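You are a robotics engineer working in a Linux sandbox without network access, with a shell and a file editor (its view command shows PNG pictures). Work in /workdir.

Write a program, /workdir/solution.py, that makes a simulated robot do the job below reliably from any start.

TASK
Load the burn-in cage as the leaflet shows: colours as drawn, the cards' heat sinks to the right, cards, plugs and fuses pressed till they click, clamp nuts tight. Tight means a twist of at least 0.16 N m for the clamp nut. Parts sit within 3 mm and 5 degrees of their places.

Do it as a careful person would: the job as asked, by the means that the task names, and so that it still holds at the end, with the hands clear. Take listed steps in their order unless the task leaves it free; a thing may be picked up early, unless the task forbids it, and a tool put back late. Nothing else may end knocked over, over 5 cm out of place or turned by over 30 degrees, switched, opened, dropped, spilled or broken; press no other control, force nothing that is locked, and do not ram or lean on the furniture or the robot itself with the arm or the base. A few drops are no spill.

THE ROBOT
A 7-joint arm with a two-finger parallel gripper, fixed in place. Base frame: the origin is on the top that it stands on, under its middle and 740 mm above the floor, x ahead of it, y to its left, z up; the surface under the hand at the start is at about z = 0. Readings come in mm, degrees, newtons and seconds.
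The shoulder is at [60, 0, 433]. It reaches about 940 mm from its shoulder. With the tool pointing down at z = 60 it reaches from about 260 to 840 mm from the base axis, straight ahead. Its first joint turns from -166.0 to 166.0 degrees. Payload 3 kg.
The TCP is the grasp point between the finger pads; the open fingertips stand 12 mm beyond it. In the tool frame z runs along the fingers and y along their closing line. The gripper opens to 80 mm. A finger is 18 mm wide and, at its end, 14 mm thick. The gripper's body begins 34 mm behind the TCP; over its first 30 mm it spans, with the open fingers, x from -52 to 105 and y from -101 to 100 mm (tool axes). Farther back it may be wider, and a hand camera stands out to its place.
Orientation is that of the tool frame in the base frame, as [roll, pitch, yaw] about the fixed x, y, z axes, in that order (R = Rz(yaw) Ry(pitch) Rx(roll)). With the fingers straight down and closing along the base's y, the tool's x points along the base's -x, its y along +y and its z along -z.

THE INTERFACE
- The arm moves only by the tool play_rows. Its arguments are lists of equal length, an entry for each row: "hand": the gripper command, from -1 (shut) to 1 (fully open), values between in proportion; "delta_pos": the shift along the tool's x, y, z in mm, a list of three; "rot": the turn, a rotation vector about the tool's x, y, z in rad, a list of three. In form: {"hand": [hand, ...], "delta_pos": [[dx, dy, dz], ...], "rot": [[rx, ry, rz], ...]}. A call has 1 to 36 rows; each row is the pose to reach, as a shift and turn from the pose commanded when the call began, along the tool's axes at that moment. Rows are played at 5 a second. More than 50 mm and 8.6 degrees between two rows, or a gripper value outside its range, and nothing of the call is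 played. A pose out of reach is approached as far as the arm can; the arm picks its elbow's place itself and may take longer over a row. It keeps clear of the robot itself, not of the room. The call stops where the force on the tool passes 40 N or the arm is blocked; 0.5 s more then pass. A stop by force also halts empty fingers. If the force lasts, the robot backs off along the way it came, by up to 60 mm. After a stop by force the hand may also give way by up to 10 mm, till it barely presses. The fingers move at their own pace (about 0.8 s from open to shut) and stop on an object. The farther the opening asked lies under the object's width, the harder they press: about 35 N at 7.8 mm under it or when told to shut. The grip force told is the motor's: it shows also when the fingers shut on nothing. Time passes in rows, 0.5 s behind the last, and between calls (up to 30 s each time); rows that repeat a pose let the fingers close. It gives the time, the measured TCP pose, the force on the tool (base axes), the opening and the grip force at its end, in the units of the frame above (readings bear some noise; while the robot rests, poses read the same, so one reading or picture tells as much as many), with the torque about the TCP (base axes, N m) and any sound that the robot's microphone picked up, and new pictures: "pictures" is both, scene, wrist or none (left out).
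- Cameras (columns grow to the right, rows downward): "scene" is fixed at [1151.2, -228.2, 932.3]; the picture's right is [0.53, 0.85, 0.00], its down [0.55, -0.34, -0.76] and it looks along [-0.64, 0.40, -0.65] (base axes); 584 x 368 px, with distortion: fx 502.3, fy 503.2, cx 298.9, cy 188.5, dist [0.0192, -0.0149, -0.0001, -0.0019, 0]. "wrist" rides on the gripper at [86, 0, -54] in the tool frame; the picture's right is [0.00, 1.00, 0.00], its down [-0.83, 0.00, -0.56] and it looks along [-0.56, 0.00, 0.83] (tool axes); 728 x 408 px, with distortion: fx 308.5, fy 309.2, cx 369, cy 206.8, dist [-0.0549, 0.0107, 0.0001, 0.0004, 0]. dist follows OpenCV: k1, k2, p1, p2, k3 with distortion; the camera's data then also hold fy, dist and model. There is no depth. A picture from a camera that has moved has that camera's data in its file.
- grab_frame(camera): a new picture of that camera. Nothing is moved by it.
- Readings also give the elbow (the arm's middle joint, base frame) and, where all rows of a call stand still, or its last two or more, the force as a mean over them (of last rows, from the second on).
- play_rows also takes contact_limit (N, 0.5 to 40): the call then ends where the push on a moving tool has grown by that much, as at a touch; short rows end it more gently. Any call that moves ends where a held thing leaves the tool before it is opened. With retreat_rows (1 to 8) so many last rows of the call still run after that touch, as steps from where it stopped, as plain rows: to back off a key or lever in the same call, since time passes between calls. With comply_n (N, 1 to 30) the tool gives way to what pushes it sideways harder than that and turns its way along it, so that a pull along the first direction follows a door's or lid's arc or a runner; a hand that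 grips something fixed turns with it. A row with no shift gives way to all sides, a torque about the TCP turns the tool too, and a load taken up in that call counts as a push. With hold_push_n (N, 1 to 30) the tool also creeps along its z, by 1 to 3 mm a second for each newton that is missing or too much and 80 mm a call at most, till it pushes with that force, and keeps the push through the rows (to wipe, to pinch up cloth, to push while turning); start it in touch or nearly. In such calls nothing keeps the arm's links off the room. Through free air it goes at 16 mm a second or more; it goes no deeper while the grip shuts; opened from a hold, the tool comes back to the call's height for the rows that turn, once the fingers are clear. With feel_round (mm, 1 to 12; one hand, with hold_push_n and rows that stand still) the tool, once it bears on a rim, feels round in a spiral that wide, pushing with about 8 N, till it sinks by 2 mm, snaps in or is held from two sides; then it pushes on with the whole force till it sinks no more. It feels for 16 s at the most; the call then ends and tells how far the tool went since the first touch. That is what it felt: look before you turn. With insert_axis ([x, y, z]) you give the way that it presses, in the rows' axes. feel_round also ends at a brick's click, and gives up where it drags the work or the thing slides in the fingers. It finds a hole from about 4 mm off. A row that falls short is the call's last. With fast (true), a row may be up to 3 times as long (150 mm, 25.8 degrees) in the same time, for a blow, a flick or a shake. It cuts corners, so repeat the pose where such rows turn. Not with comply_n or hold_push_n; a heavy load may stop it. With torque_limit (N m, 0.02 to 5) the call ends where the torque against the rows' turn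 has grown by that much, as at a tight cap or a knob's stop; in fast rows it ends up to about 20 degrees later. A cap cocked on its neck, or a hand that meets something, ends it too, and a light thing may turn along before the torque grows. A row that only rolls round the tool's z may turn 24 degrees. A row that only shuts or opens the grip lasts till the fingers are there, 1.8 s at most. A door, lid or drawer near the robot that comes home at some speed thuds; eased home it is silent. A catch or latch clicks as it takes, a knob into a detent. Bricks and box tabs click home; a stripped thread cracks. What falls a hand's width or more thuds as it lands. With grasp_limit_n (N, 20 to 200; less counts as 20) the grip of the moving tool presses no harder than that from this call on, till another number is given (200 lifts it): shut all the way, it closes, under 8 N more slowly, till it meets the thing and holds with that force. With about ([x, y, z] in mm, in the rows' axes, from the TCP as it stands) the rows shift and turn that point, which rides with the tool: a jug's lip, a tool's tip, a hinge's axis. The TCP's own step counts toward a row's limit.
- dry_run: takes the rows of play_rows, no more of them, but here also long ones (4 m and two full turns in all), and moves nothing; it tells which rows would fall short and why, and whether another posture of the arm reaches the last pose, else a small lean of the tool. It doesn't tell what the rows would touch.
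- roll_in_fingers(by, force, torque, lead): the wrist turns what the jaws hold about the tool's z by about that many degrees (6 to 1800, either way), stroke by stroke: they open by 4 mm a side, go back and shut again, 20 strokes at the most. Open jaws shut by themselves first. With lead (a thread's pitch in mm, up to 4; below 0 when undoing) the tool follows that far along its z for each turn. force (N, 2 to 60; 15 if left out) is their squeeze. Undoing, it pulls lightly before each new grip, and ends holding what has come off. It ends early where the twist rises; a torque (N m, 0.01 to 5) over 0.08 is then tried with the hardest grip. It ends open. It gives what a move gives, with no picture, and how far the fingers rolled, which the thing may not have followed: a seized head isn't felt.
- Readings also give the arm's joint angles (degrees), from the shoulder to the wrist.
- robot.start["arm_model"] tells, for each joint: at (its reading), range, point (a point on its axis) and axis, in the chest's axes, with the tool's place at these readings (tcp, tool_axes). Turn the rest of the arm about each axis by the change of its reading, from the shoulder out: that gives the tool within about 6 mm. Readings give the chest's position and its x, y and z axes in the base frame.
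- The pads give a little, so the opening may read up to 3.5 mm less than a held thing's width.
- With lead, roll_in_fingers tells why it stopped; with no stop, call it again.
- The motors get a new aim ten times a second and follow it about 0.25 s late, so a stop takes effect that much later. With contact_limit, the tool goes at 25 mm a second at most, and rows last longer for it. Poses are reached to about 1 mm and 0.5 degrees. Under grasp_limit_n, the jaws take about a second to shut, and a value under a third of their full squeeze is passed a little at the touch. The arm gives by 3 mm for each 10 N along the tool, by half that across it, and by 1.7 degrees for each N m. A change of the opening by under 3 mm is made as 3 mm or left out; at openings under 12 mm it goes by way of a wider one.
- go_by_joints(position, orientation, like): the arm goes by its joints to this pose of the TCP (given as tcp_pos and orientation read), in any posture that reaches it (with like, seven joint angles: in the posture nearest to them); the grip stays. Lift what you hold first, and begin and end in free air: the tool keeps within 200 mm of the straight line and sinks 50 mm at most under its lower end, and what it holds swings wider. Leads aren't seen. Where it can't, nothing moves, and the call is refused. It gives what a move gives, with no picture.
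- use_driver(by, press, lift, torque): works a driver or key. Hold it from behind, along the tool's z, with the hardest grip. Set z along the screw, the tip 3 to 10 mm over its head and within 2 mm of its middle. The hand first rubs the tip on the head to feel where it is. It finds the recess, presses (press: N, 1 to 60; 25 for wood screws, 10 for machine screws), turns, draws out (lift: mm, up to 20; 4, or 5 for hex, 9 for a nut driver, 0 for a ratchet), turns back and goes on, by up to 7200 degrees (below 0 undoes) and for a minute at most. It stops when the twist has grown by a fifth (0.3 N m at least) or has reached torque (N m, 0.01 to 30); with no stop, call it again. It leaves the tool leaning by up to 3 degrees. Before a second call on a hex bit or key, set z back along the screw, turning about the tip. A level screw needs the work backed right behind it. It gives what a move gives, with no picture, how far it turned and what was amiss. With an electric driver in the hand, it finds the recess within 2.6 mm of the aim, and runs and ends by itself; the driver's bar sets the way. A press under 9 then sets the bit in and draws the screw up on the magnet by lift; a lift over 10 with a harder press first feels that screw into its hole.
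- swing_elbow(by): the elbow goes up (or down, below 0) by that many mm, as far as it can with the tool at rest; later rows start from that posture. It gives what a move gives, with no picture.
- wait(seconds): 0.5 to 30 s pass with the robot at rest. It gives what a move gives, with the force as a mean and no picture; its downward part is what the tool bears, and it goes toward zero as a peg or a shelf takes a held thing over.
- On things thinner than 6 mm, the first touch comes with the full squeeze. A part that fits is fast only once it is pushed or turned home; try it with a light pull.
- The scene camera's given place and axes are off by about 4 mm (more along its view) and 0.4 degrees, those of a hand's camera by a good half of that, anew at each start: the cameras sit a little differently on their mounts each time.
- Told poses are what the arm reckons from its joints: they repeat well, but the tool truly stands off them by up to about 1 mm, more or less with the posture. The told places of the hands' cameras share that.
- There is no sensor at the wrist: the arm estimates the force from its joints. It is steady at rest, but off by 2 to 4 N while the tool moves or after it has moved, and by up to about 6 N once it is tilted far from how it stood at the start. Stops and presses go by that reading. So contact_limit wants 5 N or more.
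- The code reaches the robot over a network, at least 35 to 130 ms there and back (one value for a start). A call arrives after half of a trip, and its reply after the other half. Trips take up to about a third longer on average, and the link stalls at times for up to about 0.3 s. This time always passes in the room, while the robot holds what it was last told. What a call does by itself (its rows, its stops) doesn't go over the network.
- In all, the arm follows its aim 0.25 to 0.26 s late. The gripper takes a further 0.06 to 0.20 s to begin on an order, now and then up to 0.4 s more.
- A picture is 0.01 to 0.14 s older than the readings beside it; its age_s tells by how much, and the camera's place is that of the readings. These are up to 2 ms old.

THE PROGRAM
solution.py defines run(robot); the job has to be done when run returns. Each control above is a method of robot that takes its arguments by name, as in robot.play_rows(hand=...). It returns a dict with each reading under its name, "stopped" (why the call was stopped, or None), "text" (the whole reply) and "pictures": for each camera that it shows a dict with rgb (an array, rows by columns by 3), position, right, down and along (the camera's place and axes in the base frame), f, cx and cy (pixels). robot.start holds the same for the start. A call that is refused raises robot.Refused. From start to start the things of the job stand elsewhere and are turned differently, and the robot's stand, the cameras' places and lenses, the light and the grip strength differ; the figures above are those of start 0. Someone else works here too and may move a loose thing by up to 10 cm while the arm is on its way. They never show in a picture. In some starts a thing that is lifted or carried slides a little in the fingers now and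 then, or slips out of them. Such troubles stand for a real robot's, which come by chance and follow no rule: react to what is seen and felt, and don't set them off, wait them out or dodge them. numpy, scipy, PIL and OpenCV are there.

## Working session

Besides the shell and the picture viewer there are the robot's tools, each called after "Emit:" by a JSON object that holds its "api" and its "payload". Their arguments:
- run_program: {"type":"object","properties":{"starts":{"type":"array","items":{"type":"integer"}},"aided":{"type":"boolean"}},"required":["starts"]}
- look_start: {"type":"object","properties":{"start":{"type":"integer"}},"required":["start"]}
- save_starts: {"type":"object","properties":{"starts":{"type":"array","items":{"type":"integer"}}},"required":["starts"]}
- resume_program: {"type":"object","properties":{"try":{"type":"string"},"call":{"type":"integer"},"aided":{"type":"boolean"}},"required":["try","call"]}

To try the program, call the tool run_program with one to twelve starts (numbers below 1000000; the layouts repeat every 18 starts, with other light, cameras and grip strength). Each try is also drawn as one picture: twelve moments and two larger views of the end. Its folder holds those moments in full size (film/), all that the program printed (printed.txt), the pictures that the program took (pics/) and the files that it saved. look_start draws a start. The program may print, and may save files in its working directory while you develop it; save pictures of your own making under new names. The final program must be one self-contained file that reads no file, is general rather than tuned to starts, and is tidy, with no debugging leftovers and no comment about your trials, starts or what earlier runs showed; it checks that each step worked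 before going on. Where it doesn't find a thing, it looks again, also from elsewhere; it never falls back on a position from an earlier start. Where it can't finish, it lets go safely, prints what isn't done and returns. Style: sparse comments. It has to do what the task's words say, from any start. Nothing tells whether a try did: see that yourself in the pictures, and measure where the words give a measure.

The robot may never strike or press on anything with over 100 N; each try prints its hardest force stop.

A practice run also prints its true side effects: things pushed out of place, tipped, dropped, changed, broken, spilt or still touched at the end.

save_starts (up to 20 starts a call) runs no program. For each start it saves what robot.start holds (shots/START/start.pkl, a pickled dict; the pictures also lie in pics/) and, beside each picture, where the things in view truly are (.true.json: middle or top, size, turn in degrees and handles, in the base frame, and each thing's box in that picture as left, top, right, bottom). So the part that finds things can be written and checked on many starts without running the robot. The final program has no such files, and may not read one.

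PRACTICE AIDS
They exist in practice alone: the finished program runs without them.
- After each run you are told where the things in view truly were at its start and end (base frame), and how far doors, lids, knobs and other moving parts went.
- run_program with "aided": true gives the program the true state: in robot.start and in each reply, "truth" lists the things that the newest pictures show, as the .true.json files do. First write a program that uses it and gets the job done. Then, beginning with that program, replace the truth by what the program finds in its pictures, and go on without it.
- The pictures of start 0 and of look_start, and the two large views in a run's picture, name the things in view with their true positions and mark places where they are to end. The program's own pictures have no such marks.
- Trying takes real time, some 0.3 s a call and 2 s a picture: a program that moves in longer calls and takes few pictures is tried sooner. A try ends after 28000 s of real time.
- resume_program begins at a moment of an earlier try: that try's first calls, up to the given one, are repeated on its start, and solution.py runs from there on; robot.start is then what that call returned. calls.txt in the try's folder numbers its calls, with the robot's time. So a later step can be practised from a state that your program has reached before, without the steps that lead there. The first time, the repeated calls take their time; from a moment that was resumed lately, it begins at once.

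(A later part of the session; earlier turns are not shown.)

```bash
cd /workdir && cat src/e_arm.py src/f_find.py
```

```text
# ---------------------------------------------------------------- moving the arm

class Trouble(Exception):
    """A step did not work out."""


class Arm:
    """Moves the tool in the kit frame and keeps the hand and the links off known things."""

    def __init__(self, robot):
        self.robot, self.reading = robot, robot.start
        model = robot.start["arm_model"]
        self.limits = np.array(model["range"], float)
        self.shoulder_in_base = shift(*np.add(robot.start["chest position"], model["point"][0]))
        self.base, self.aim = np.eye(4), tool_pose(robot.start)
        self.mount = shift(86, 0, -54) @ twist((-26.8, -26.8, 87.1))
        self.width, self.gain, self.clicks = 80.0, 1.0, 0
        self.fixtures, self.parts, self.failures, self.refused = {}, [], [], []
        self.held, self.hold, self.held_width = None, None, 0.0

    def move_frame(self, origin):
        self.base, self.aim = inverse(origin) @ self.base, inverse(origin) @ self.aim

    @property
    def pose(self):
        return self.base @ tool_pose(self.reading)

    @property
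    def joints(self):
        return np.array(self.reading["joint angles"], float)

    @property
    def shoulder(self):
        return self.base @ self.shoulder_in_base

    @property
    def slipped(self):
        return bool(self.held) and self.width == 0 and self.reading["opening"] < max(self.held_width - 5, self.held_width / 3)

    def call(self, control, **arguments):
        self.reading = getattr(self.robot, control)(**arguments)
        sounds = " ".join(line for line in self.reading["text"].splitlines() if line.startswith("heard"))
        self.clicks += "snap" in sounds or "click" in sounds
        if self.slipped:
            raise Trouble(f"the {self.held.kind.label} slipped out of the fingers")
        return self.reading["stopped"]

    # -- what is free

    def obstacles(self, without=None):
        groups = [carry(self.base, STAND_BOXES), *self.fixtures.values()]
        groups += [p.boxes for p in self.parts if p is not without and p is not self.held]
        return np.concatenate(groups)

    def hand_boxes(self, tool):
        groups = [HAND_BOXES, finger_boxes(self.reading["opening"])]
        if self.held:
            groups.append(carry(inverse(self.hold), self.held.kind.boxes))
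        return carry(tool, np.concatenate(groups))

    def was_refused(self, joints):
        """Whether postures are like one that the robot would not take; the first and last joint hardly matter there."""
        near = np.zeros(np.shape(joints)[:-1], bool)
        for refused in self.refused:
            near |= np.all(np.abs(joints - refused) < (30, 15, 20, 4, 25, 15, 30), -1)
        return near

    def room_at(self, joints, obstacles):
        """The hand's and then the links' distance to each obstacle in a posture."""
        frames = [self.shoulder @ f for f in link_frames(joints)]
        obstacles = np.concatenate([obstacles, GROUND_BOXES])
        hand = clearance(self.hand_boxes(frames[-1]), np.concatenate([obstacles, carry(self.base, TRUNK_BOXES)]), each=True)
        return np.r_[hand, clearance(arm_boxes(frames), obstacles, each=True)]

    def posture(self, tool, near=None):
        """The best joint angles for a tool pose and how awkward they are, or None."""
        Q = postures(inverse(self.shoulder) @ tool, self.limits, 2.0)
        margins = np.minimum(Q - self.limits[:, 0], self.limits[:, 1] - Q)
        margins[:, 3] = np.minimum(3 * margins[:, 3], Q[:, 3] - 35)
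        keep = (margins.min(1) > 4) & (np.abs(Q[:, 2]) < 75) & ~self.was_refused(Q)
        if not keep.any():
            return None
        Q, margins = Q[keep], margins[keep]
        awkward = np.sum(np.clip(1 - margins / 20, 0, None) ** 2, 1) * 4 + (Q[:, 2] / 25) ** 2 + (Q[:, 4] / 90) ** 2
        best = np.argmin(awkward + (0 if near is None else np.sum(((Q - near) / 30) ** 2, 1)))
        return Q[best], float(awkward[best])

    def headroom(self, tool, joints, heights):
        """The greatest of these heights over a pose that the arm reaches without a wide swing, or the least."""
        for height in sorted(heights, reverse=True):
            found = self.posture(backed(height, tool), joints)
            if found and np.abs(found[0] - joints).max() < 20 + height / 4:
                break
        return height

    # -- straight moves

    def play(self, poses, **options):
        rows = [inverse(self.aim) @ p for p in poses]
        start = self.aim
        why = self.call(
            "play_rows", hand=[float(np.clip(self.width / 40 - 1, -1, 1))] * len(rows), delta_pos=[r[:3, 3].tolist() for r in rows],
            rot=[np.radians(rotation_of(r)).tolist() for r in rows], **options)
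        self.aim = poses[-1]
        way = poses[-1][:3, 3] - start[:3, 3]
        if why and "row's line" in why and norm(way) > 0.5:
            self.aim = blend(start, poses[-1], (self.pose[:3, 3] - start[:3, 3]) @ way / (way @ way))
        elif why or {"hold_push_n", "comply_n"} & set(options):
            self.aim = self.pose
        return not why

    def line(self, goal, step=25.0, rest=1, **options):
        """Goes straight to a pose; tells whether it got there without a stop."""
        distance, angle = gap(self.aim, goal)
        count = int(np.ceil(max(min(distance / step, 36 - rest), distance / 45, angle / 6, 1)))
        if count + rest > 36:
            return self.line(blend(self.aim, goal, 0.5), step, 0, **options) and self.line(goal, step, rest, **options)
        return self.play([blend(self.aim, goal, (k + 1) / count) for k in range(count)] + [goal] * rest, **options)

    def grip(self, width, **options):
        self.width = width
        self.play([self.aim], **options)
        return self.reading["opening"]

    # -- long moves

    def path_is_free(self, a, b, obstacles, margin):
        ends = np.minimum(self.room_at(a, obstacles), self.room_at(b, obstacles))
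        least = np.minimum(ends - 1, np.clip(ends.min() - 1, 10, margin))
        way = a + np.outer(np.linspace(0, 1, int(np.abs(b - a).max() / 3) + 3)[1:-1], b - a)
        return not self.was_refused(way[len(way) // 3:]).any() and all(
            np.all(self.room_at(q, obstacles) >= least) for q in way)

    def raised(self, joints, height):
        if not height:
            return joints
        tool = self.shoulder @ link_frames(joints)[-1]
        inward = unit((self.shoulder[:3, 3] - tool[:3, 3]) * (1, 1, 0))
        for sideways in (0, 0.3, -0.3, -0.6):
            found = self.posture(shift(*(Z + sideways * inward) * height) @ tool, joints)
            if found and np.abs(found[0] - joints).max() < 60:
                return found[0]
        return None

    def route(self, goal):
        """Postures that lead to the goal's, by way of higher ones where that is needed, or None."""
        start, obstacles = self.joints, self.obstacles()
        heights = sorted(itertools.product((0, 50, 110, 190, 280), repeat=2), key=sum)
        ups = {h: self.raised(start, h) for h in {pair[0] for pair in heights}}
        downs = {h: self.raised(goal, h) for h in ups}
        for margin, (up, down) in itertools.product((25, 12), heights):
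            if ups[up] is None or downs[down] is None:
                continue
            nodes = [start] + [ups[up]] * bool(up) + [downs[down]] * bool(down) + [goal]
            if all(self.room_at(q, obstacles).min() >= margin for q in nodes[1:-1]) and all(
                    self.path_is_free(a, b, obstacles, margin) for a, b in zip(nodes, nodes[1:])):
                return nodes
        return self.detour(start, goal, obstacles, 15) or self.detour(start, goal, obstacles, 7) or None

    def detour(self, start, goal, obstacles, margin):
        """Postures between two others, found by growing a random tree from each."""
        rng, ends = np.random.default_rng(0), [(q, self.room_at(q, obstacles) - 1) for q in (start, goal)]
        bounds = self.limits[:, 0] + 3, self.limits[:, 1] - 3

        def free_stretch(a, b):
            count = int(norm((b - a) * LEVERS) / 25) + 1
            for k in range(count):
                q = a + (b - a) * (k + 1) / count
                least = np.minimum(*(room + norm((q - end) * LEVERS) / 30 for end, room in ends)).clip(None, margin)
                if np.any(self.room_at(q, obstacles) < least) or link_frames(q)[-1][2, 2] > 0.2:
                    return k / count
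            return 1.0

        def grow(tree, target):
            branch = min(tree, key=lambda branch: norm((branch[-1] - target) * LEVERS))
            share = free_stretch(branch[-1], target)
            if share:
                tree.append(branch + [branch[-1] + (target - branch[-1]) * share])
            return share

        def length(nodes):
            return sum(norm((b - a) * LEVERS) for a, b in zip(nodes, nodes[1:]))

        def pulled_tight(nodes):
            for _ in range(150):
                if len(nodes) > 2:
                    k = rng.integers(1, len(nodes) - 1)
                    before, via, after = nodes[k - 1:k + 2]
                    moved = np.clip(via + ((before + after) / 2 - via) * rng.uniform(0, 0.7, 7), *bounds)
                    for piece in ([before, after], [before, moved, after])[rng.random() > 0.2:]:
                        if length(piece) < length([before, via, after]) and all(free_stretch(*pair) == 1 for pair in zip(piece, piece[1:])):
                            nodes = nodes[:k - 1] + piece + nodes[k + 2:]
                            break
            return nodes

        trees, ways = ([[start]], [[goal]]), []
        for k in range(600):
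            mine, other = trees[k % 2], trees[1 - k % 2]
            target = rng.normal(mine[rng.integers(len(mine))][-1], rng.choice((30, 70, 150)) / LEVERS)
            if not self.was_refused(target) and grow(mine, np.clip(target, *bounds)) and grow(other, mine[-1][-1]) == 1:
                ways.append(trees[0][-1][:-1] + trees[1][-1][::-1])
            if len(ways) == 5:
                break
        return ways and pulled_tight(min(ways, key=length))

    def swing(self, a, b, goal=None):
        """Moves by the joints, in pieces over which the tool goes almost straight; tells whether the robot agreed."""
        first, middle, last = (self.shoulder @ link_frames(q)[-1] for q in (a, (a + b) / 2, b))
        if norm(middle[:3, 3] - (first[:3, 3] + last[:3, 3]) / 2) < 20 and np.abs(b - a).max() < 120:
            aim = last if goal is None else goal
            T = inverse(self.base) @ aim
            angles = Rotation.from_matrix(T[:3, :3]).as_euler("xyz", degrees=True)
            try:
                why = self.call("go_by_joints", position=T[:3, 3].tolist(), orientation=angles.tolist(), like=b.tolist())
            except self.robot.Refused:
                if np.abs(b - a).max() < 15:
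                    self.refused.append(b)
                    return False
            else:
                self.aim = self.pose if why else aim
                if why:
                    raise Trouble("a move was stopped")
                return True
        return self.swing(a, (a + b) / 2) and self.swing((a + b) / 2, b, goal)

    def go(self, goal, near=None):
        """Goes to a pose by a free way; tells whether there was one."""
        for _ in range(4):
            found = self.posture(goal, near)
            nodes = found and self.route(found[0])
            if not nodes:
                break
            if all(self.swing(a, b, goal if b is nodes[-1] else None) for a, b in zip(nodes, nodes[1:])):
                return True
        return False

    def travel(self, goal, near):
        if not self.go(goal, near):
            raise Trouble("the arm found no free way")

    # -- pictures

    def look(self, goal=None, step=25.0):
        """Takes a picture, here or at the end of a straight move."""
        if not (self.play([self.aim], pictures="wrist") if goal is None else self.line(goal, step, 2, pictures="wrist")):
            raise Trouble("a move was stopped")
        view = View(self.reading["pictures"]["wrist"], self.pose @ self.mount, self.pose, self.reading["opening"], self.gain)
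        view.hide_box(carry(self.base, STAND_BOXES)[0])
        return view

    def look_at(self, point, distance, yaws=range(0, 360, 30), leans=(-30, -15, 0), square=0.0):
        """Points the hand's camera at a place from the handiest of these sides and takes a picture."""
        obstacles, options = self.obstacles(), []
        for yaw, (rank, lean) in itertools.product(yaws, enumerate(leans)):
            tool = hand_down((0, 0, 0), yaw, lean)
            tool = shift(*(point - apply(tool @ self.mount, distance * Z))) @ tool
            found = self.posture(tool)
            if found:
                options.append((found[1] + rank + np.abs(found[0] - self.joints).max() / 60 + square * abs(tool[1, 1]), tool, found[0]))
        options.sort(key=lambda option: option[0])
        for _, tool, joints in itertools.islice((option for option in options if self.room_at(option[2], obstacles).min() > 25), 2):
            if self.go(tool, joints):
                return self.look()
        return None


# ---------------------------------------------------------------- finding the board and the leaflet

def level_grid(window, step, z):
    xs, ys = np.meshgrid(np.arange(window[0], window[1], step), np.arange(window[2], window[3], step))
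    return np.stack([xs, ys, np.full(xs.shape, float(z))], -1)


def vote(views, points, tints):
    """For each tint, how well the views agree that these points have it, from -1 to 1."""
    sums, count = {tint: 0 for tint in tints}, np.zeros(points.shape[:-1], np.float32)
    for view in views:
        uv = view.project(points)
        depth = (points - view.pose[:3, 3]) @ view.pose[:3, 2]
        weight = (view.shows(uv) * (depth > 20) * ramp(-unit(points - view.pose[:3, 3])[..., 2], 0.3, 0.9) ** 2).astype(np.float32)
        count += weight
        for tint in tints:
            sums[tint] = sums[tint] + weight * (2 * sample(view.photo.mask(tint), uv) - 1)
    return {tint: sums[tint] / (count + 0.02) for tint in tints}


def find_board(views, centre, span, step):
    """The board's rough pose, from the dark green of the board on the light green of the mat."""
    window = (centre[0] - span, centre[0] + span, centre[1] - span, centre[1] + span)
    layers = []
    for z, tint, (x0, x1, y0, y1) in ((MAT_Z, "mat", MAT), (BOARD_Z, "green", (-120, 120, -90, 90))):
        seen = vote(views, level_grid(window, step, z), [tint])[tint]
        layers.append((seen, np.array([(x0, y0), (x1, y0), (x1, y1), (x0, y1)])))
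    half, best = int(480 / step), (-np.inf, None)
    for yaw in np.arange(0, 360, 3.0):
        score = 0
        for seen, corners in layers:
            stencil = np.zeros((2 * half + 1, 2 * half + 1), np.float32)
            for border, value in ((30, -1), (0, 1)):
                outline = (corners + border * np.sign(corners)) @ turn(Z, yaw)[:2, :2].T / step + half
                cv2.fillConvexPoly(stencil, np.round(outline * 16).astype(np.int32), value, shift=4)
            score = score + cv2.filter2D(seen, -1, stencil / np.abs(stencil).sum(), borderType=cv2.BORDER_CONSTANT)
        _, top, _, (i, j) = cv2.minMaxLoc(score)
        if top > best[0]:
            best = top, shift(window[0] + i * step, window[2] + j * step) @ turn(Z, yaw)
    return best


def fit_board(views, spread, reaches, blockers=(), start=np.eye(4)):
    """The board's pose, the error of the camera's mount if spread has six numbers for that too, and the share seen."""
    def poses(x):
        return start @ nudge(x), nudge(x[6:]) if len(x) > 6 else np.eye(4)

    def state(x):
        origin, error = poses(x)
        return apply(origin, BOARD.corners), [v.pose @ error for v in views]

    x, share = fit(BOARD, views, state, spread, reaches, blockers)
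    return *poses(x), share


def locate_kit(arm):
    """Moves the working frame onto the board and calibrates the hand's camera on it."""
    def reframe(origin, views):
        origin = shift(*origin[:2, 3]) @ turn(Z, heading(origin[:, 0]))
        arm.move_frame(origin)
        for view in views:
            view.pose = inverse(origin) @ view.pose
            view.tool = None if view.tool is None else inverse(origin) @ view.tool

    arm.fixtures, arm.gain, views = {"unknown": np.array([box((-2000, -2000, -100), (2000, 2000, 240))])}, 1.0, []
    for bearing in (None, 0, 45, -45, 90, -90):
        if bearing is not None:
            view = arm.look_at(apply(arm.base @ turn(Z, bearing), 480 * X), 470, leans=(-15, 0))
            views += [view] if view else []
        picture = arm.robot.grab_frame(camera="scene")["pictures"]["scene"]
        scene = View(picture, arm.base @ View.told_pose(picture))
        score, origin = find_board(views + [scene], apply(arm.base, 200 * X), 1000, 6.0)
        if score < 0.4:
            continue
        reframe(origin, views + [scene])
        view = arm.look_at(BOARD_Z * Z, 380, leans=(-15, 0, -30))
        if view:
            views.append(view)
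            starts = [find_board(some, (0, 0), 500, 4.0)[1] for some in ([view], views + [scene])]
            fits = [fit_board([view], (10, 10, 3, 0.01, 0.01, 3), (12, 12, 9, 6, 4, 3, 2), start=start) for start in starts]
            origin, _, share = max(fits, key=lambda found: found[2])
            if share > 0.68:
                break
    else:
        raise Trouble("the cage's board was not found")
    views = views[-1:]
    reframe(origin, views)
    arm.fixtures = {"cage": CAGE_BOXES, "unknown": np.array([box((-520, -260, 0), (520, 240, 120))]),
                    "leaflet": leaflet_boxes(shift(0, 200) @ turn(X, 60), 310, 15)}
    first = heading(-views[0].tool[:, 0])
    for offset, distance, leans in ((90, 250, (-30, -15)), (180, 290, (0, -15)), (270, 250, (-30, -15)), (0, 270, (10, 0))):
        view = arm.look_at(BOARD_Z * Z, distance, first + offset + np.array([0, -25, 25]), leans)
        views += [view] if view else []
    origin, error, share = fit_board(views, (5, 5, 0.01, 0.01, 0.01, 2, 4, 4, 4, 1, 1, 1), (12, 9, 7, 5, 4, 3, 2, 2))
    note("calibrated", round(share, 2), len(views), error[:3, 3], rotation_of(error))
    if share < 0.6 or len(views) < 3:
        raise Trouble("the hand's camera could not be calibrated")
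    arm.mount = arm.mount @ error
    for view in views:
        view.pose = view.pose @ error
    reframe(origin, views)
    balance_colours(arm, views)
    return views


def balance_colours(arm, views):
    """Takes out the light's strength and cast, with the mat as the reference."""
    points = level_grid(MAT, 6, MAT_Z).reshape(-1, 3)
    points = points[inside(points, BOARD_EDGE) < -15]
    colours = []
    for view in views:
        uv = view.project(points)
        on_mat = view.shows(uv) & (sample(view.photo.mask("mat") - view.photo.mask("green"), uv) > 0.3)
        colours.append(sample(view.photo.rgb(), uv)[on_mat])
    arm.gain = np.array([96, 115, 101]) / np.median(np.vstack(colours), 0)
    for view in views:
        view.photo = Photo(view.photo.pixels, arm.gain)


DRAWING_AT = np.array([102, 48.5, 0])
DRAWING = Shape().add(rectangle(*DRAWING_AT[:2], 46, 34.8), -1, 0, "hole", solid=False)


def sheet_pose(x, y, yaw):
    """The leaflet's frame from the place of its drawing, the one headed 'from above'."""
    return shift(x, y, 42) @ turn(Z, yaw) @ turn(X, 60) @ shift(*-DRAWING_AT)


def find_leaflet(views):
    """The leaflet's pose, or None."""
    green = [(x, y) for x in np.linspace(-41, 41, 7) for y in (-31.5, -7.5)] + [(x, y) for x in (-39, 39) for y in (-20, 3, 23)]
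    paper = [(x, y) for x in np.linspace(-42, 42, 5) for y in (-39, 39)] + [(x, y) for x in (-50, 50) for y in (-30, -10, 10, 30)]
    probes = DRAWING_AT + np.array([(x, y, 0) for x, y in green + paper])
    weights = np.r_[np.ones(len(green)) / len(green), -np.ones(len(paper)) / len(paper)] / 2
    places, best = level_grid((-320, 340, 215, 330), 4, 0).reshape(-1, 1, 3), (0.45, None)
    for yaw in (-12, -6, 0, 6, 12):
        scores = vote(views, places + apply(sheet_pose(0, 0, yaw), probes), ["mat"])["mat"] @ weights
        if scores.max() > best[0]:
            best = scores.max(), np.r_[places[np.argmax(scores), 0, :2], yaw]
    if best[1] is None:
        return None
    x, share = fit(DRAWING, views, lambda x: (apply(sheet_pose(*best[1] + x), DRAWING.corners), [v.pose for v in views]),
                   (4, 4, 4), (10, 8, 6, 4, 3, 2), [(BOARD, BOARD.corners)])
    return sheet_pose(*best[1] + x) if share > 0.3 else None


def read_colours(view, sheet):
    """The cards' and the plugs' colours from left to right, or None if one of them is unclear."""
    def placed(x):
        return sheet @ shift(*DRAWING_AT) @ nudge(x) @ shift(*-DRAWING_AT)

    x, share = fit(DRAWING, [view], lambda x: (apply(placed(x), DRAWING.corners), [view.pose]), (4, 4, 4, 3, 3, 3), (12, 9, 6, 4, 3, 2))
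    rows = []
    for heights in ((55.5, 56.5, 57.5, 66, 67, 68), (30.5, 32, 33.5, 35, 36.5)):
        spots = [[(DRAWING_AT[0] + slot * 11.8 / 32 + dx, y, 0) for y in heights for dx in (-2, -1, 0, 1, 2)] for slot in SLOTS]
        uv = view.project(apply(placed(x), spots))
        red, green, blue = np.moveaxis(sample(view.photo.rgb(), uv), -1, 0)
        marks = np.array([red - green, np.minimum(red, green) - blue, blue - (red + green) / 2]) / (red + green + blue + 20)
        marks = np.percentile(marks, 75, axis=-1)
        _, second, first = np.sort(marks, 0)
        if share < 0.5 or not view.shows(uv).all() or first.min() < 0.04 or np.any(first < 1.4 * second):
            return None
        rows.append([COLOURS[k] for k in np.argmax(marks, 0)])
    return rows
```

```bash
cd /workdir && cat src/g1_parts.py src/g2_cards.py
```

```text
# ---------------------------------------------------------------- finding the parts

GRID = 2.0


def top_faces(kind, rest):
    """The height of a resting part's upper faces and their outlines by tint."""
    shape = kind.shape
    corners = apply(rest, shape.corners)
    normals, _ = shape.planes(corners)
    outlines, heights = {}, []
    for face, tint in enumerate(shape.tints_when(normals)):
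        if tint in (kind.colour, "light", "dark", *FAINT) and tint and normals[face, 2] > 0.1:
            points = corners[[k for i, j, f, g in shape.edges if face in (f, g) for k in (i, j)]]
            outlines.setdefault(tint, []).append(points[:, :2])
            heights.append(points[:, 2].mean())
    return round(float(np.mean(heights))), {tint: np.vstack(points) for tint, points in outlines.items()}


def stencil(points, yaw, half):
    """Weights that compare what lies inside an outline with the rim round it."""
    fine = np.zeros((4 * (2 * half + 1),) * 2, np.uint8)
    hull = cv2.convexHull(np.round((points @ turn(Z, yaw)[:2, :2].T / GRID + half + 0.375) * 64).astype(np.int32))
    cv2.fillConvexPoly(fine, hull, 1, shift=4)
    rim = cv2.dilate(fine, cv2.getStructuringElement(cv2.MORPH_ELLIPSE, (21, 21))) - fine
    return cv2.resize((fine / fine.sum() - rim / rim.sum()).astype(np.float32), (2 * half + 1,) * 2, interpolation=cv2.INTER_AREA) * 8


def guesses(kind, views, window, slices):
    """Resting parts of this kind whose tops match the views, the best first."""
    found = []
    for rest in kind.rests:
        height, outlines = top_faces(kind, rest)
        points = level_grid(window, GRID, height)
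        points[..., 2] += ground(points, 8)
        for tint in outlines:
            if (height, tint) not in slices:
                tints = COLOURS + ("white",) if kind.colour else [tint]
                slices.update({(height, t): v for t, v in vote(views, points, tints).items()})
        radius = max(np.linalg.norm(p, axis=1).max() for p in outlines.values())
        yaws = np.arange(0, 360 if len(outlines) > 1 else 180, min(15, 250 / radius))
        scores = np.array([np.min([cv2.filter2D(slices[height, tint], -1, stencil(p, yaw, int(radius / GRID) + 4))
                                   for tint, p in outlines.items()], 0) for yaw in yaws])
        best = scores.max(0)
        for i, j in np.argwhere((best > 0.3) & (best == cv2.dilate(best, np.ones((9, 9), np.uint8)))):
            pose = shift(*points[i, j] - height * Z) @ turn(Z, yaws[np.argmax(scores[:, i, j])]) @ rest
            found.append(Part(kind, pose, float(best[i, j])))
    return sorted(found, key=lambda guess: -guess.score)


def best_views(views, kind, pose, count=4):
    points = apply(pose, kind.shape.corners)

    def worth(view):
        line = pose[:3, 3] - view.pose[:3, 3]
        return view.shows(view.project(points)).mean() * (line @ view.pose[:3, 2] > 20) * -unit(line)[2] / norm(line)

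    ranked, chosen = sorted(views, key=worth, reverse=True), []
    for view in ranked:
        if worth(view) > 0.3 * worth(ranked[0]) and all(norm((view.pose - other.pose)[:3, 3]) > 20 for other in chosen):
            chosen.append(view)
    return chosen[:count]


def about(pose, six, axes=np.eye(4)):
    """A pose shifted along and turned about these axes, round its own origin."""
    R = axes[:3, :3]
    return shift(*pose[:3, 3] + R @ six[:3]) @ twist(R @ six[3:]) @ shift(*-pose[:3, 3]) @ pose


def fit_part(kind, pose, views, spread, reaches, blockers=()):
    x, share = fit(kind.shape, views, lambda x: (apply(about(pose, x), kind.shape.corners), [v.pose for v in views]),
                   spread, reaches, blockers)
    return about(pose, x), share


def levelled(kind, pose, slack=1.0):
    """The pose of a part at rest that is nearly this one, or None if the part lies askew."""
    level = ground(pose[:3, 3])
    for resting, same in itertools.product(kind.rests + kind.lays, kind.flips if kind is GUIDE else kind.same):
        R = (pose @ same)[:3, :3] @ resting[:3, :3].T
        if R[2, 2] > np.cos(np.radians(6 * slack)) and abs(pose[2, 3] - level - resting[2, 3]) < 2.5 * slack:
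            return shift(*pose[:2, 3], level) @ turn(Z, heading(R[:, 0])) @ resting @ inverse(same)
    return None


def unrolled(kind, pose):
    """A fuse's roll can't be seen and doesn't matter: its z is taken to be uppermost."""
    return pose @ turn(X, -heading((pose[2, 2], pose[2, 1]))) if kind is FUSE else pose


def fit_resting(kind, start, views, blockers, reaches=(6, 4, 3, 2)):
    """A part's pose and the share of its outline seen; it is taken to lie level unless it clearly does not."""
    tilt = 0.5 if kind.name == "card" and start[2, 2] > 0.995 else 4
    pose, share = fit_part(kind, start, views, (3, 3, 2, tilt, tilt, 6), reaches, blockers)
    pose, corners = unrolled(kind, pose), apply(pose, kind.shape.corners)
    share *= 0.65 if corners[:, 2].min() < ground(corners).min() - 2.5 else 1
    for flat, its_reaches in ((levelled(kind, pose), (3, 2, 2)), (levelled(kind, start, 2.5 if kind is GUIDE else 1), reaches)):
        if flat is not None:
            flat, flat_share = fit_part(kind, flat, views, (2, 2, 0.15, 0.1, 0.1, 3), its_reaches, blockers)
            if flat_share > 0.88 * share:
                return flat, max(share, flat_share)
    return pose, share


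def fit_askew(kind, pose, views, blockers):
    """The best fit from several tilts, for a part that may lean on something."""
    tilts = itertools.product((35, 65) if kind is NUT else (20,), range(0, 360, 60))
    starts = [pose] + [about(pose, np.r_[0, 0, 0, apply(turn(Z, side), X * tilt)]) for tilt, side in tilts]
    if kind is GUIDE:
        starts = [about(pose, np.r_[0, 0, rise, pose[:3, 0] * roll]) for rise in (0, 8, 16) for roll in both_ways(20, 40)]
    best = max((fit_part(kind, start, views, (3, 3, 3, 6, 6, 6), (7, 5, 3, 2), blockers) for start in starts), key=lambda f: f[1])[0]
    askew, level = fit_resting(kind, best, views, blockers, (3, 2, 2)), fit_resting(kind, pose, views, blockers)
    return askew if askew[1] > 1.2 * level[1] else level


def mark_evidence(kind, pose, views, blockers):
    """Above 0 if the marks show where this pose puts them, below 0 if they are missing there."""
    tint, least, marks = kind.marks
    points, evidence = apply(pose, marks), 0.0
    for view in views:
        uv = view.project(points)
        shown = view.shows(uv) & ((points - view.pose[:3, 3]) @ view.pose[:3, 2] > 20)
        for shape, corners in [Part(kind, pose).blocker, *blockers]:
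            shown &= ~shape.hides(corners, points, view.pose[:3, 3])
        values = sample(view.photo.map(tint), uv)
        if kind is GUIDE:
            beside = np.minimum(*(sample(view.photo.map(tint), view.project(points + pose[:3, 0] * aside)) for aside in (-10, 10)))
            values = np.clip(1 - values / (beside + 1), -0.1, 0.5)
        evidence += np.sum(values[shown] - least)
    return evidence


def right_way_round(kind, pose, views, blockers):
    return max((pose @ flip for flip in kind.flips), key=lambda candidate: mark_evidence(kind, candidate, views, blockers))


def fit_held(kind, hold, view):
    """The hold on a part that may have slid or turned between the pads, and the share of its outline seen."""
    shape, corners, pads = kind.shape.without("white"), apply(inverse(hold), kind.shape.corners), shift(z=8)

    def slide(x):
        return pads @ nudge(x) @ inverse(pads)

    def fitted(start, reaches=(4, 4, 3, 2, 2), spread=(1.2, 0.3, 1.5, 0.3, 2.0, 0.3)):
        x, share = fit(shape, [view], lambda x: (apply(view.tool @ slide(start + x), corners), [view.pose]), spread, reaches)
        return start + x, share

    def merit(found):
        return found[1] - 0.012 * norm(found[0][:3]) - 0.005 * norm(found[0][3:])

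    best = fitted(np.zeros(6), spread=(0.3, 0.3, 0.25, 0.1, 0.3, 0.1))
    if best[1] < 0.88:
        ways = ((0,), range(-12, 13, 3)) if kind.span(X) > 100 else ((-2.5, 0, 2.5), range(-16, 17, 8))
        starts = [np.r_[aside * X - sink * view.tool[2, :3], 0, swing, 0] for sink, aside, swing in itertools.product((-2, 1, 4, 7), *ways)]
        tried = sorted((fitted(start, (4, 3) if kind is FUSE else (9, 5, 3)) for start in starts), key=merit)
        slid = max([fitted(np.zeros(6))] + [fitted(start) for start, _ in tried[-4:]], key=merit)
        if kind.name == "card" and slid[1] < 0.9:
            starts = [slid[0] + np.r_[0, 0, 0, tilt * hold[1, :3] + swing * Y] for tilt in (-6, -3, 3, 6) for swing in (-6, 0, 6)]
            slid = max([slid] + [fitted(start, spread=(1.2, 0.3, 1.5, 1, 2, 1)) for start in starts], key=merit)
        if merit(slid) > merit(best) + 0.08:
            best = slid
    return hold @ inverse(slide(best[0])), best[1]


def blockers_near(parts, pose, without=None, radius=170):
    near = [p.blocker for p in parts if p is not without and norm(p.pose[:2, 3] - pose[:2, 3]) < radius]
    return near + [(BOARD, BOARD.corners)]


def find_parts(kinds, views, window, known, leaflet):
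    """New parts of these kinds in a window; a kind is listed as often as parts of it are wanted."""
    slices, found = {}, []

    def is_free(part):
        return clearance(part.boxes, np.concatenate([leaflet] + [p.boxes for p in known + found])) > -3

    def fitted(guess, method):
        near, blockers = best_views(views, guess.kind, guess.pose), blockers_near(known + found, guess.pose)
        pose, share = method(guess.kind, guess.pose, near, blockers)
        return Part(guess.kind, pose, share * guess.score ** 0.5, near)

    for name in dict.fromkeys(kind.name for kind in kinds):
        wanted, candidates = [kind for kind in kinds if kind.name == name], []
        for kind in dict.fromkeys(wanted):
            free = [part for part in guesses(kind, views, window, slices) if is_free(part)]
            candidates += free[:3 * wanted.count(kind) + 2]
        for method, least in ((fit_resting, 0.55), (fit_resting, 0.4) if name == "card" else (fit_askew, 0.36)):
            tried = [fitted(guess, method) for guess in candidates if guess.kind in wanted and is_free(guess)]
            for part in sorted(tried, key=lambda part: -part.score):
                if part.score > least and part.kind in wanted and is_free(part):
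                    wanted.remove(part.kind)
                    found.append(part)
    for part in found:
        if part.kind.marks:
            near, blockers = best_views(views, part.kind, part.pose), blockers_near(known + found, part.pose, part)
            part.pose = fit_resting(part.kind, right_way_round(part.kind, part.pose, views, blockers), near, blockers, (3, 2))[0]
    return found


def find_clutter(views, known):
    """Boxes round the low dark things on the mat that are not parts: cradles and blocks."""
    points = level_grid(MAT, 1.0, MAT_Z + 5)
    views = [view.without(part.blocker[1] for part in known) for view in views]
    dark = (vote(views, points, ["dark"])["dark"] > 0.2) & (inside(points, MAT) > 3) & (inside(points, BOARD_EDGE) < -8)
    boxes = []
    for outline in cv2.findContours(dark.astype(np.uint8), cv2.RETR_EXTERNAL, cv2.CHAIN_APPROX_NONE)[0]:
        (i, j), (length, width), angle = cv2.minAreaRect(outline)
        B = box((-length / 2, -width / 2, 0), (length / 2, width / 2, 8), shift(MAT[0] + i, MAT[2] + j, MAT_Z) @ turn(Z, angle))
        if 15 < length * width < 900 and min(length, width) > 2.5:
            boxes.append(B)
    return np.array(boxes).reshape(-1, 4, 4)


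# ---------------------------------------------------------------- finding a card that has fallen

HANDLE, MAT_LABEL = np.array([0.0, 0.0, 32.0]), box((-58, 171, 0), (58, 188, MAT_Z))
HANDLE_PROBES = np.array(list(itertools.product((-4, 4), np.linspace(-18, 18, 7), (26, 38))), float)
PLATE_PROBES = np.array([(0, y, z) for y in np.linspace(-36, 36, 9) for z in np.linspace(-26, 26, 7)
                         if abs(y) > 30 or z < -20 or 15 < z < 20], float)
SINK_PROBES = np.array(list(itertools.product((5,), np.linspace(-17, 0, 4), np.linspace(-14, 6, 4))))


class Clues:
    """What the views say for and against a card's handle or plate at a place, beside the known things."""

    def __init__(self, kind, views, known, fixtures):
        self.views, self.maps = views, []
        alike = [p.boxes[0] for p in known if p.kind.colour == kind.colour] + list(fixtures["leaflet"])
        alike += [MAT_LABEL] * (kind.colour == "yellow")
        others = np.concatenate([p.boxes for p in known] + [boxes for name, boxes in fixtures.items() if name != "unknown"])
        for view in views:
            colour, green = view.photo.mask(kind.colour), view.photo.mask("green")
            new, bare = (view.without(map(corners_of, boxes)).free for boxes in (alike, others))
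            handle = colour * new - (1 - colour) * (1 - 0.7 * np.maximum(green, 1 - bare))
            plate = green * (0.4 + 0.6 * bare) - (1 - green) * (1 - colour) * (0.2 + 0.8 * bare)
            self.maps.append([cv2.GaussianBlur((m * view.free).astype(np.float32), (0, 0), 1.5) for m in (handle, plate)])

    def support(self, points, layer):
        total, count = 0, 1.0
        for view, maps in zip(self.views, self.maps):
            uv = view.project(points)
            shown = view.shows(uv) & ((points - view.pose[:3, 3]) @ view.pose[:3, 2] > 20)
            total, count = total + shown * sample(maps[layer], uv), count + shown
        return total / count

    def handles(self, window, count):
        """The likeliest places of a handle: spots of its colour, ranked by how well a whole card suits them."""
        points = np.array([level_grid(window, 6, z) for z in range(6, 140, 6)])
        scores = gaussian_filter(np.array([self.support(level, 0) for level in points]), 0.7)
        peaks = (scores == maximum_filter(scores, 7)) & (scores > 0)
        spots = points[peaks][np.argsort(-scores[peaks])][:2 * count]
        return sorted(spots, key=lambda spot: -np.sort(self.score(*self.scatter(spot)))[-10:].mean())[:count]

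    @staticmethod
    def scatter(handle):
        rng = np.random.default_rng(0)
        return rng.normal(handle, 4, (4000, 3)), Rotation.from_quat(rng.normal(size=(4000, 4))).as_matrix()

    def score(self, places, turns):
        handle, plate = (places[:, None] + (probes - HANDLE) @ np.swapaxes(turns, 1, 2) for probes in (HANDLE_PROBES, PLATE_PROBES))
        sunk = np.clip(ground(plate) - plate[..., 2], 0, None).max(1)
        return self.support(handle, 0).mean(1) + 0.7 * self.support(plate, 1).mean(1) - sunk / 30

    def poses(self, handle):
        """Unlike poses of a card with its handle about here, the likeliest first: a random search."""
        rng, keep, brood = np.random.default_rng(0), 60, 24
        places, turns = self.scatter(handle)
        best = np.argsort(-self.score(places, turns))[:keep]
        for reach in np.geomspace(3.5, 0.7, 9):
            steps = rng.normal(0, reach, (keep * brood, 6)) * (np.arange(keep * brood) % brood > 0)[:, None]
            places = np.repeat(places[best], brood, 0) + steps[:, :3]
            turns = np.repeat(turns[best], brood, 0) @ Rotation.from_rotvec(steps[:, 3:] * (2, 4, 2), degrees=True).as_matrix()
            scores = self.score(places, turns)
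            best = scores.reshape(keep, brood).argmax(1) + brood * np.arange(keep)
        found = []
        for k in best[np.argsort(-scores[best])]:
            pose = shift(*places[k] - turns[k] @ HANDLE)
            pose[:3, :3] = turns[k]
            if all(min(gap(pose, other @ same)[1] for same in (np.eye(4), turn(Z, 180))) > 12 for other in found):
                found.append(pose)
        return found


def heat_sink_evidence(pose, views, blockers):
    """Above 0 if the heat sink is on the side that this pose says: there it hides the plate's green."""
    evidence = 0.0
    for view in views:
        facing = unit(view.pose[:3, 3] - pose[:3, 3]) @ pose[:3, 0]
        points = apply(pose, np.vstack([SINK_PROBES * (np.sign(facing), np.sign(facing), 1), PLATE_PROBES]))
        uv, sink = view.project(points), np.arange(len(points)) < len(SINK_PROBES)
        shown = view.shows(uv) & ~np.any([shape.hides(corners, points, view.pose[:3, 3]) for shape, corners in blockers], 0)
        if (shown & sink).any() and (shown & ~sink).any():
            green = sample(view.photo.mask("green"), uv)
            evidence += facing * shown[sink].mean() * (0.6 * green[shown & ~sink].mean() - green[shown & sink].mean())
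    return evidence


def fit_fallen_card(kind, handle, views, known, fixtures):
    """The card that best explains a handle seen about here."""
    views = best_views(views, kind, shift(*handle - HANDLE), 6)
    clues, blockers = Clues(kind, views, known, fixtures), blockers_near(known, shift(*handle))

    def fitted(start):
        pose, share = fit_part(kind, start, views, (3, 3, 3, 5, 5, 5), (5, 4, 4, 3, 2), blockers)
        return Part(kind, pose, 0.75 * share + 0.25 * clues.score(apply(pose, HANDLE)[None], pose[None, :3, :3])[0])

    part = max(map(fitted, clues.poses(handle)[:8]), key=lambda part: part.score)
    for axis, angle in [(Y, a) for a in (15, -15, 30, -30, 45, -45, 90, -90)] + [(w, a) for w in (X, Z) for a in (12, -12, 25, -25)]:
        if part.score < 0.75:
            part = max(part, fitted(part.pose @ shift(*HANDLE) @ turn(axis, angle) @ shift(*-HANDLE)), key=lambda part: part.score)
    if heat_sink_evidence(part.pose, views, blockers) < 0:
        part.pose = part.pose @ turn(Z, 180)
    return Part(kind, fit_resting(kind, part.pose, views, blockers, (3, 2))[0], part.score, views)
```

```bash
cd /workdir && cat src/h_plan.py
```

```text
# ---------------------------------------------------------------- choosing grips

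REGRIP_COST, FAILURE_COST = 14.0, 10.0
SKEWS = list(itertools.product(both_ways(12, 24), both_ways(12, 24)))[1:]


class Stance:
    """The hand round a part at a pose: the grip, the arm's joints and how wide the fingers may open."""

    def __init__(self, grip, pose, joints, opening, cost):
        self.grip, self.pose, self.joints, self.opening, self.cost = grip, pose, joints, opening, cost
        self.tool = pose @ grip.pose


def cheapest(options):
    return min(filter(None, options), key=lambda option: option.cost, default=None)


def swept(boxes, tool, heights):
    """Boxes that ride on the tool, at these heights on its way down to a pose."""
    return np.concatenate([carry(backed(height, tool), boxes) for height in heights])


def stance(arm, grip, pose, obstacles, cost=0.0, width=None):
    """How well the hand can come down on a part in this grip and leave again, or None."""
    tool, width = pose @ grip.pose, width or grip.width
    if tool[2, 2] > -0.45 or abs(tool[2, 1]) > 0.75:
        return None
    low = clearance(carry(tool, HAND_BOXES), GROUND_BOXES)
    if low < 4 or clearance(carry(tool, finger_boxes(width + 4)), GROUND_BOXES) < 0.8:
        return None
    near = obstacles[clearance(box((-30, -30, -10), (30, 30, 60), shift(*tool[:3, 3]))[None], obstacles, each=True) < 150]
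    low = min(low, clearance(swept(HAND_BOXES, tool, (0, 30, 70)), np.concatenate([near, carry(arm.base, TRUNK_BOXES)])))
    if low < 3:
        return None
    room, spare = -1.0, 0.0
    for play in (5.0, 3.5, 2.5, 1.5) if width else (0.0,):
        if (play or 5) > room:
            fingers = swept(finger_boxes(width + 2 * play), tool, (0, 14, 28, 50))
            room, spare = max((room, spare), (min(clearance(fingers, near), play or 5), play))
    found = room > 0.3 and arm.posture(tool)
    above = found and arm.posture(backed(60, tool), found[0])
    if not above:
        return None
    if clearance(arm_boxes([arm.shoulder @ f for f in link_frames(found[0])]), np.concatenate([obstacles, GROUND_BOXES])) < 10:
        return None
    cost += grip.cost + (found[1] + above[1]) / 2 + 8 * (1 + tool[2, 2]) + 12 * tool[2, 1] ** 2
    cost += 8 * max(0, 1 - room / 4) ** 2 + 8 * max(0, 1 - low / 14) ** 2 + max(0, np.abs(above[0] - found[0]).max() - 30) / 10
    cost += FAILURE_COST * sum(np.all(np.array(gap(tool, failed)) < (6, 12)) for failed in arm.failures)
    return Stance(grip, pose, found[0], width + 2 * spare, cost)


def grips_as_it_lies(part, skews=((0, 0),)):
    """Grips from about above for a part in any pose; skews (roll, yaw) turn the closing line off square."""
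    kind, down, found = part.kind, -part.pose[2, :3], []
    for (point, square, width, depth), (roll, yaw) in itertools.product(kind.holds, skews):
        closing = apply(turn(down, yaw) @ turn(unit(np.cross(square, down)), roll), square)
        skew = np.sqrt(max(0, 1 - (closing @ square) ** 2))
        if abs(closing @ down) < (0.6 if roll else 0.75):
            for lean in both_ways(15, 30, 45):
                along = apply(turn(closing, lean), unit(down - closing * (closing @ down)))
                cost = 3 + 4 * (width < 3) + 6 * (depth < 2) + 25 * skew
                final = kind.name in ("guide", "card", "bar") and skew < 0.01 and depth >= 2
                squaring = shift(*point) @ turn(unit(np.cross(closing, square)), np.degrees(np.arcsin(skew))) @ shift(*np.negative(point))
                for grip in pinch(point + depth * along, closing, along, width * (closing @ square) + 14 * skew, cost, final):
                    grip.settled = Grip(squaring @ grip.pose, width, cost, final)
                    found.append(grip)
    return [grip for grip in found
            if clearance(swept(finger_boxes(grip.width + 2), part.pose @ grip.pose, (0, 12, 25, 40)), part.boxes) > 0.4
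            and clearance(swept(HAND_BOXES, part.pose @ grip.pose, (0, 30)), part.boxes) > 4]


def taking(arm, kind, grip, pose, obstacles, skews=(0,)):
    """The best stance to pick a part up; in a skewed one, the closing fingers turn the part."""
    options = []
    for same, skew in itertools.product(kind.same, skews):
        across = kind.span(grip.pose[:3, 0]) * abs(np.sin(np.radians(skew)))
        width = grip.width * np.cos(np.radians(skew)) + across
        options.append(stance(arm, grip, about(pose, np.r_[0, 0, 0, 0, 0, skew]) @ same, obstacles, abs(skew) / 3, width))
    return cheapest(options)


def putting(arm, kind, grip, pose, obstacles):
    """The best stance to set a part down on the mat; it settles from a slight tilt, a card from a steep one."""
    options = []
    for same in kind.same:
        start = pose @ same
        closing = (start @ grip.pose)[:3, 1]
        if kind.name == "card" and abs(closing[2]) < 0.6:
            start = about(start, np.r_[0, 0, 0, unit(np.cross(Z, closing)) * np.degrees(np.arcsin(closing[2]))])
        along = (start @ grip.pose)[:3, 2]
        for tilt in {"card": (0, 10, 35, 55, 68, 75), "guide": (0,)}.get(kind.name, (0, 10)):
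            if not tilt or along[2] > -0.87:
                tilted = about(start, np.r_[0, 0, 0, unit(np.cross(Z, along)) * tilt])
                rise = apply(pose, kind.shape.corners)[:, 2].min() - apply(tilted, kind.shape.corners)[:, 2].min()
                aside = unit(along * (1, 1, 0)) * 40 * (1 - np.cos(np.radians(tilt)))
                options.append(stance(arm, grip, shift(*aside + rise * Z) @ tilted, obstacles, tilt / 10))
    return cheapest(options)


def free_spots(part, obstacles, count=6):
    """Open places on the mat, or on the table just in front of it, where a part can be set down."""
    size = min(part.kind.span(unit(np.ones(3))) / 2, 45)
    points = level_grid(MAT, 15, MAT_Z).reshape(-1, 3)
    front = np.array([(x, MAT[2] - size - 15, 0) for x in np.arange(MAT[0], MAT[1], 30)])
    points = np.vstack([points[inside(points, MAT) > size + 8], front])
    room = np.array([clearance(box((-1, -1, 0), (1, 1, 60), shift(*point))[None], obstacles) for point in points])
    worth = np.minimum(room, size + 60) - np.linalg.norm(points - part.pose[:3, 3], axis=1) / 14 + 3 * points[:, 2]
    worth[room < size + 10] = -np.inf
    spots = []
    while len(spots) < count and np.isfinite(worth.max()):
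        spots.append(points[np.argmax(worth)])
        worth[np.linalg.norm(points - spots[-1], axis=1) < max(55, 2 * size)] = -np.inf
    return spots


class Move:
    """One carry of a part, to its seat or to a place where it will rest and be gripped anew."""

    def __init__(self, cost, take, put, rest):
        self.cost, self.take, self.put, self.rest = cost, take, put, rest


class Planner:
    """Finds the cheapest chain of grips that brings a part to its seat."""

    def __init__(self, arm, part, seat, skewed=False):
        self.arm, self.part, self.kind, self.seat, self.skewed = arm, part, part.kind, seat, skewed
        self.obstacles = arm.obstacles(without=part)
        for name in ("take", "when_held", "floor", "when_lying"):
            setattr(self, name, functools.cache(getattr(self, name)))

    def stops(self):
        yaws = range(0, 180 if self.kind in (FUSE, BAR) else 360, 30)
        rests = [turn(Z, yaw) @ rest for rest in self.kind.lays for yaw in yaws if not (self.kind is NUT and yaw and rest[2, 2] > 0.5)]
        poses = [Part(self.kind, shift(*spot) @ rest) for spot in free_spots(self.part, self.obstacles) for rest in rests]
        return [p.pose for p in poses if clearance(p.boxes, self.obstacles) > 6 and np.ptp(ground(p.blocker[1])) < 1]

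    def first_grips(self):
        """The usual grips, and others too if the part lies askew or those do not reach it."""
        if self.skewed:
            return grips_as_it_lies(self.part, SKEWS)
        if not self.part.askew and any(self.take(None, grip) for grip in self.kind.grips):
            return self.kind.grips
        return self.kind.grips + grips_as_it_lies(self.part)

    def take(self, stop, grip):
        if stop is not None:
            return taking(self.arm, self.kind, grip, self.stops[stop], self.obstacles)
        if grip not in self.kind.grips:
            return stance(self.arm, grip, self.part.pose, self.obstacles)
        found = taking(self.arm, self.kind, grip, self.part.pose, self.obstacles)
        if not found and self.kind.name == "plug" and not grip.final and (self.part.pose @ grip.pose)[2, 2] < -0.9:
            found = taking(self.arm, self.kind, grip, self.part.pose, self.obstacles, (-25, -14, 14, 25))
        return found

    def when_held(self, grip, regrips):
        if not regrips:
            ways = itertools.product(enumerate(self.kind.releases), self.kind.same if grip.final else [])
            put = cheapest(stance(self.arm, grip, up(height, self.seat) @ same, self.obstacles, 5 * k) for (k, height), same in ways)
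            return put and Move(put.cost, None, put, None)
        best, floor = None, self.floor(regrips)
        for stop, rest in enumerate(self.stops):
            detour = norm(rest[:3, 3] - self.part.pose[:3, 3]) / 80
            steep = self.kind.name == "card" or any((rest @ same @ grip.pose)[2, 2] < -0.45 for same in self.kind.same)
            if steep and floor + detour + 2 < (best.cost if best else np.inf):
                then = self.when_lying(stop, regrips - 1)
                if then and REGRIP_COST + detour + then.cost < (best.cost if best else np.inf):
                    put = putting(self.arm, self.kind, grip, rest, self.obstacles)
                    best = cheapest([best, put and Move(put.cost + REGRIP_COST + detour + then.cost, None, put, rest)])
        return best

    def floor(self, regrips):
        """The least that a held part's way can cost with so many regrips."""
        best = cheapest(self.when_held(grip, 0) for grip in self.kind.grips)
        return best.cost + (REGRIP_COST + 5 * (regrips > 1)) * regrips if best else np.inf

    def when_lying(self, stop, regrips):
        """The first move from a stop, or with None from where the part is, with just so many regrips."""
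        best, ways = None, self.first_grips if stop is None else self.kind.grips
        takes = [self.take(stop, grip) for grip in ways if regrips or self.when_held(grip.settled, 0)]
        for rank, take in enumerate(sorted(filter(None, takes), key=lambda take: take.cost)):
            if not best or take.cost + self.floor(regrips) < best.cost and (rank < 12 or not regrips):
                then = self.when_held(take.grip.settled, regrips)
                best = cheapest([best, then and Move(take.cost + then.cost, take, then.put, then.rest)])
        return best

    def ways_to_lay_down(self, grip):
        """Moves that only free the hand, one for each free place."""
        moves = []
        for _, rests in itertools.groupby(self.stops, key=lambda rest: tuple(rest[:2, 3])):
            puts = [(putting(self.arm, self.kind, grip, rest, self.obstacles), rest) for rest in rests]
            moves.append(cheapest(put and Move(put.cost, None, put, rest) for put, rest in puts))
        return sorted(filter(None, moves), key=lambda move: move.cost)


def choose_move(arm, parts, seat, skewed=False):
    """Of these like parts, the one that is easiest to bring to the seat, and its first move."""
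    planners, best = [Planner(arm, part, seat, skewed) for part in parts], (None, None)
    for regrips in range(4):
        for planner in planners:
            if best[1] and (best[1].cost < planner.floor(regrips) + 3 * regrips or regrips > 1 and planner.kind.name == "card"):
                continue
            move = planner.when_lying(None, regrips)
            if move and not (best[1] and best[1].cost <= move.cost):
                best = planner.part, move
    return best


def way_to_shove(arm, part):
    """A level stroke of the shut fingers that pushes a part toward more room and better reach, or None."""
    obstacles, options = arm.obstacles(without=part), []
    for B, bearing in itertools.product(part.boxes[:3], range(0, 360, 30)):
        way, spot = apply(turn(Z, bearing), X), np.r_[B[:2, 3], max(B[2, 3] - 4, ground(B[:3, 3]) + 6)]
        room = min(clearance(carry(shift(*way * 30), part.boxes), obstacles), 30)
        reach = norm((spot + 30 * way - arm.shoulder[:3, 3])[:2])
        for yaw, lean in itertools.product(range(0, 360, 45), both_ways(25, 50)):
            grip = Grip(hand_down(spot, yaw, lean) @ shift(z=-12), 0, 0, False)
            fingers = swept(finger_boxes(0), grip.pose, (0, 30))
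            start = next(d for d in range(-10, -300, -5) if clearance(carry(shift(*way * d), fingers), part.boxes) > 4)
            stances = list(itertools.takewhile(bool, (stance(arm, grip, shift(*way * (start + d)), obstacles) for d in (0, 18, 36))))
            if len(stances) == 3 and clearance(swept(HAND_BOXES, stances[0].tool, (0, 30)), part.boxes) > 4:
                options.append(Move(max(s.cost for s in stances) - room / 2 + abs(reach - 520) / 10, stances[0], stances[-1], None))
    return cheapest(options)
```

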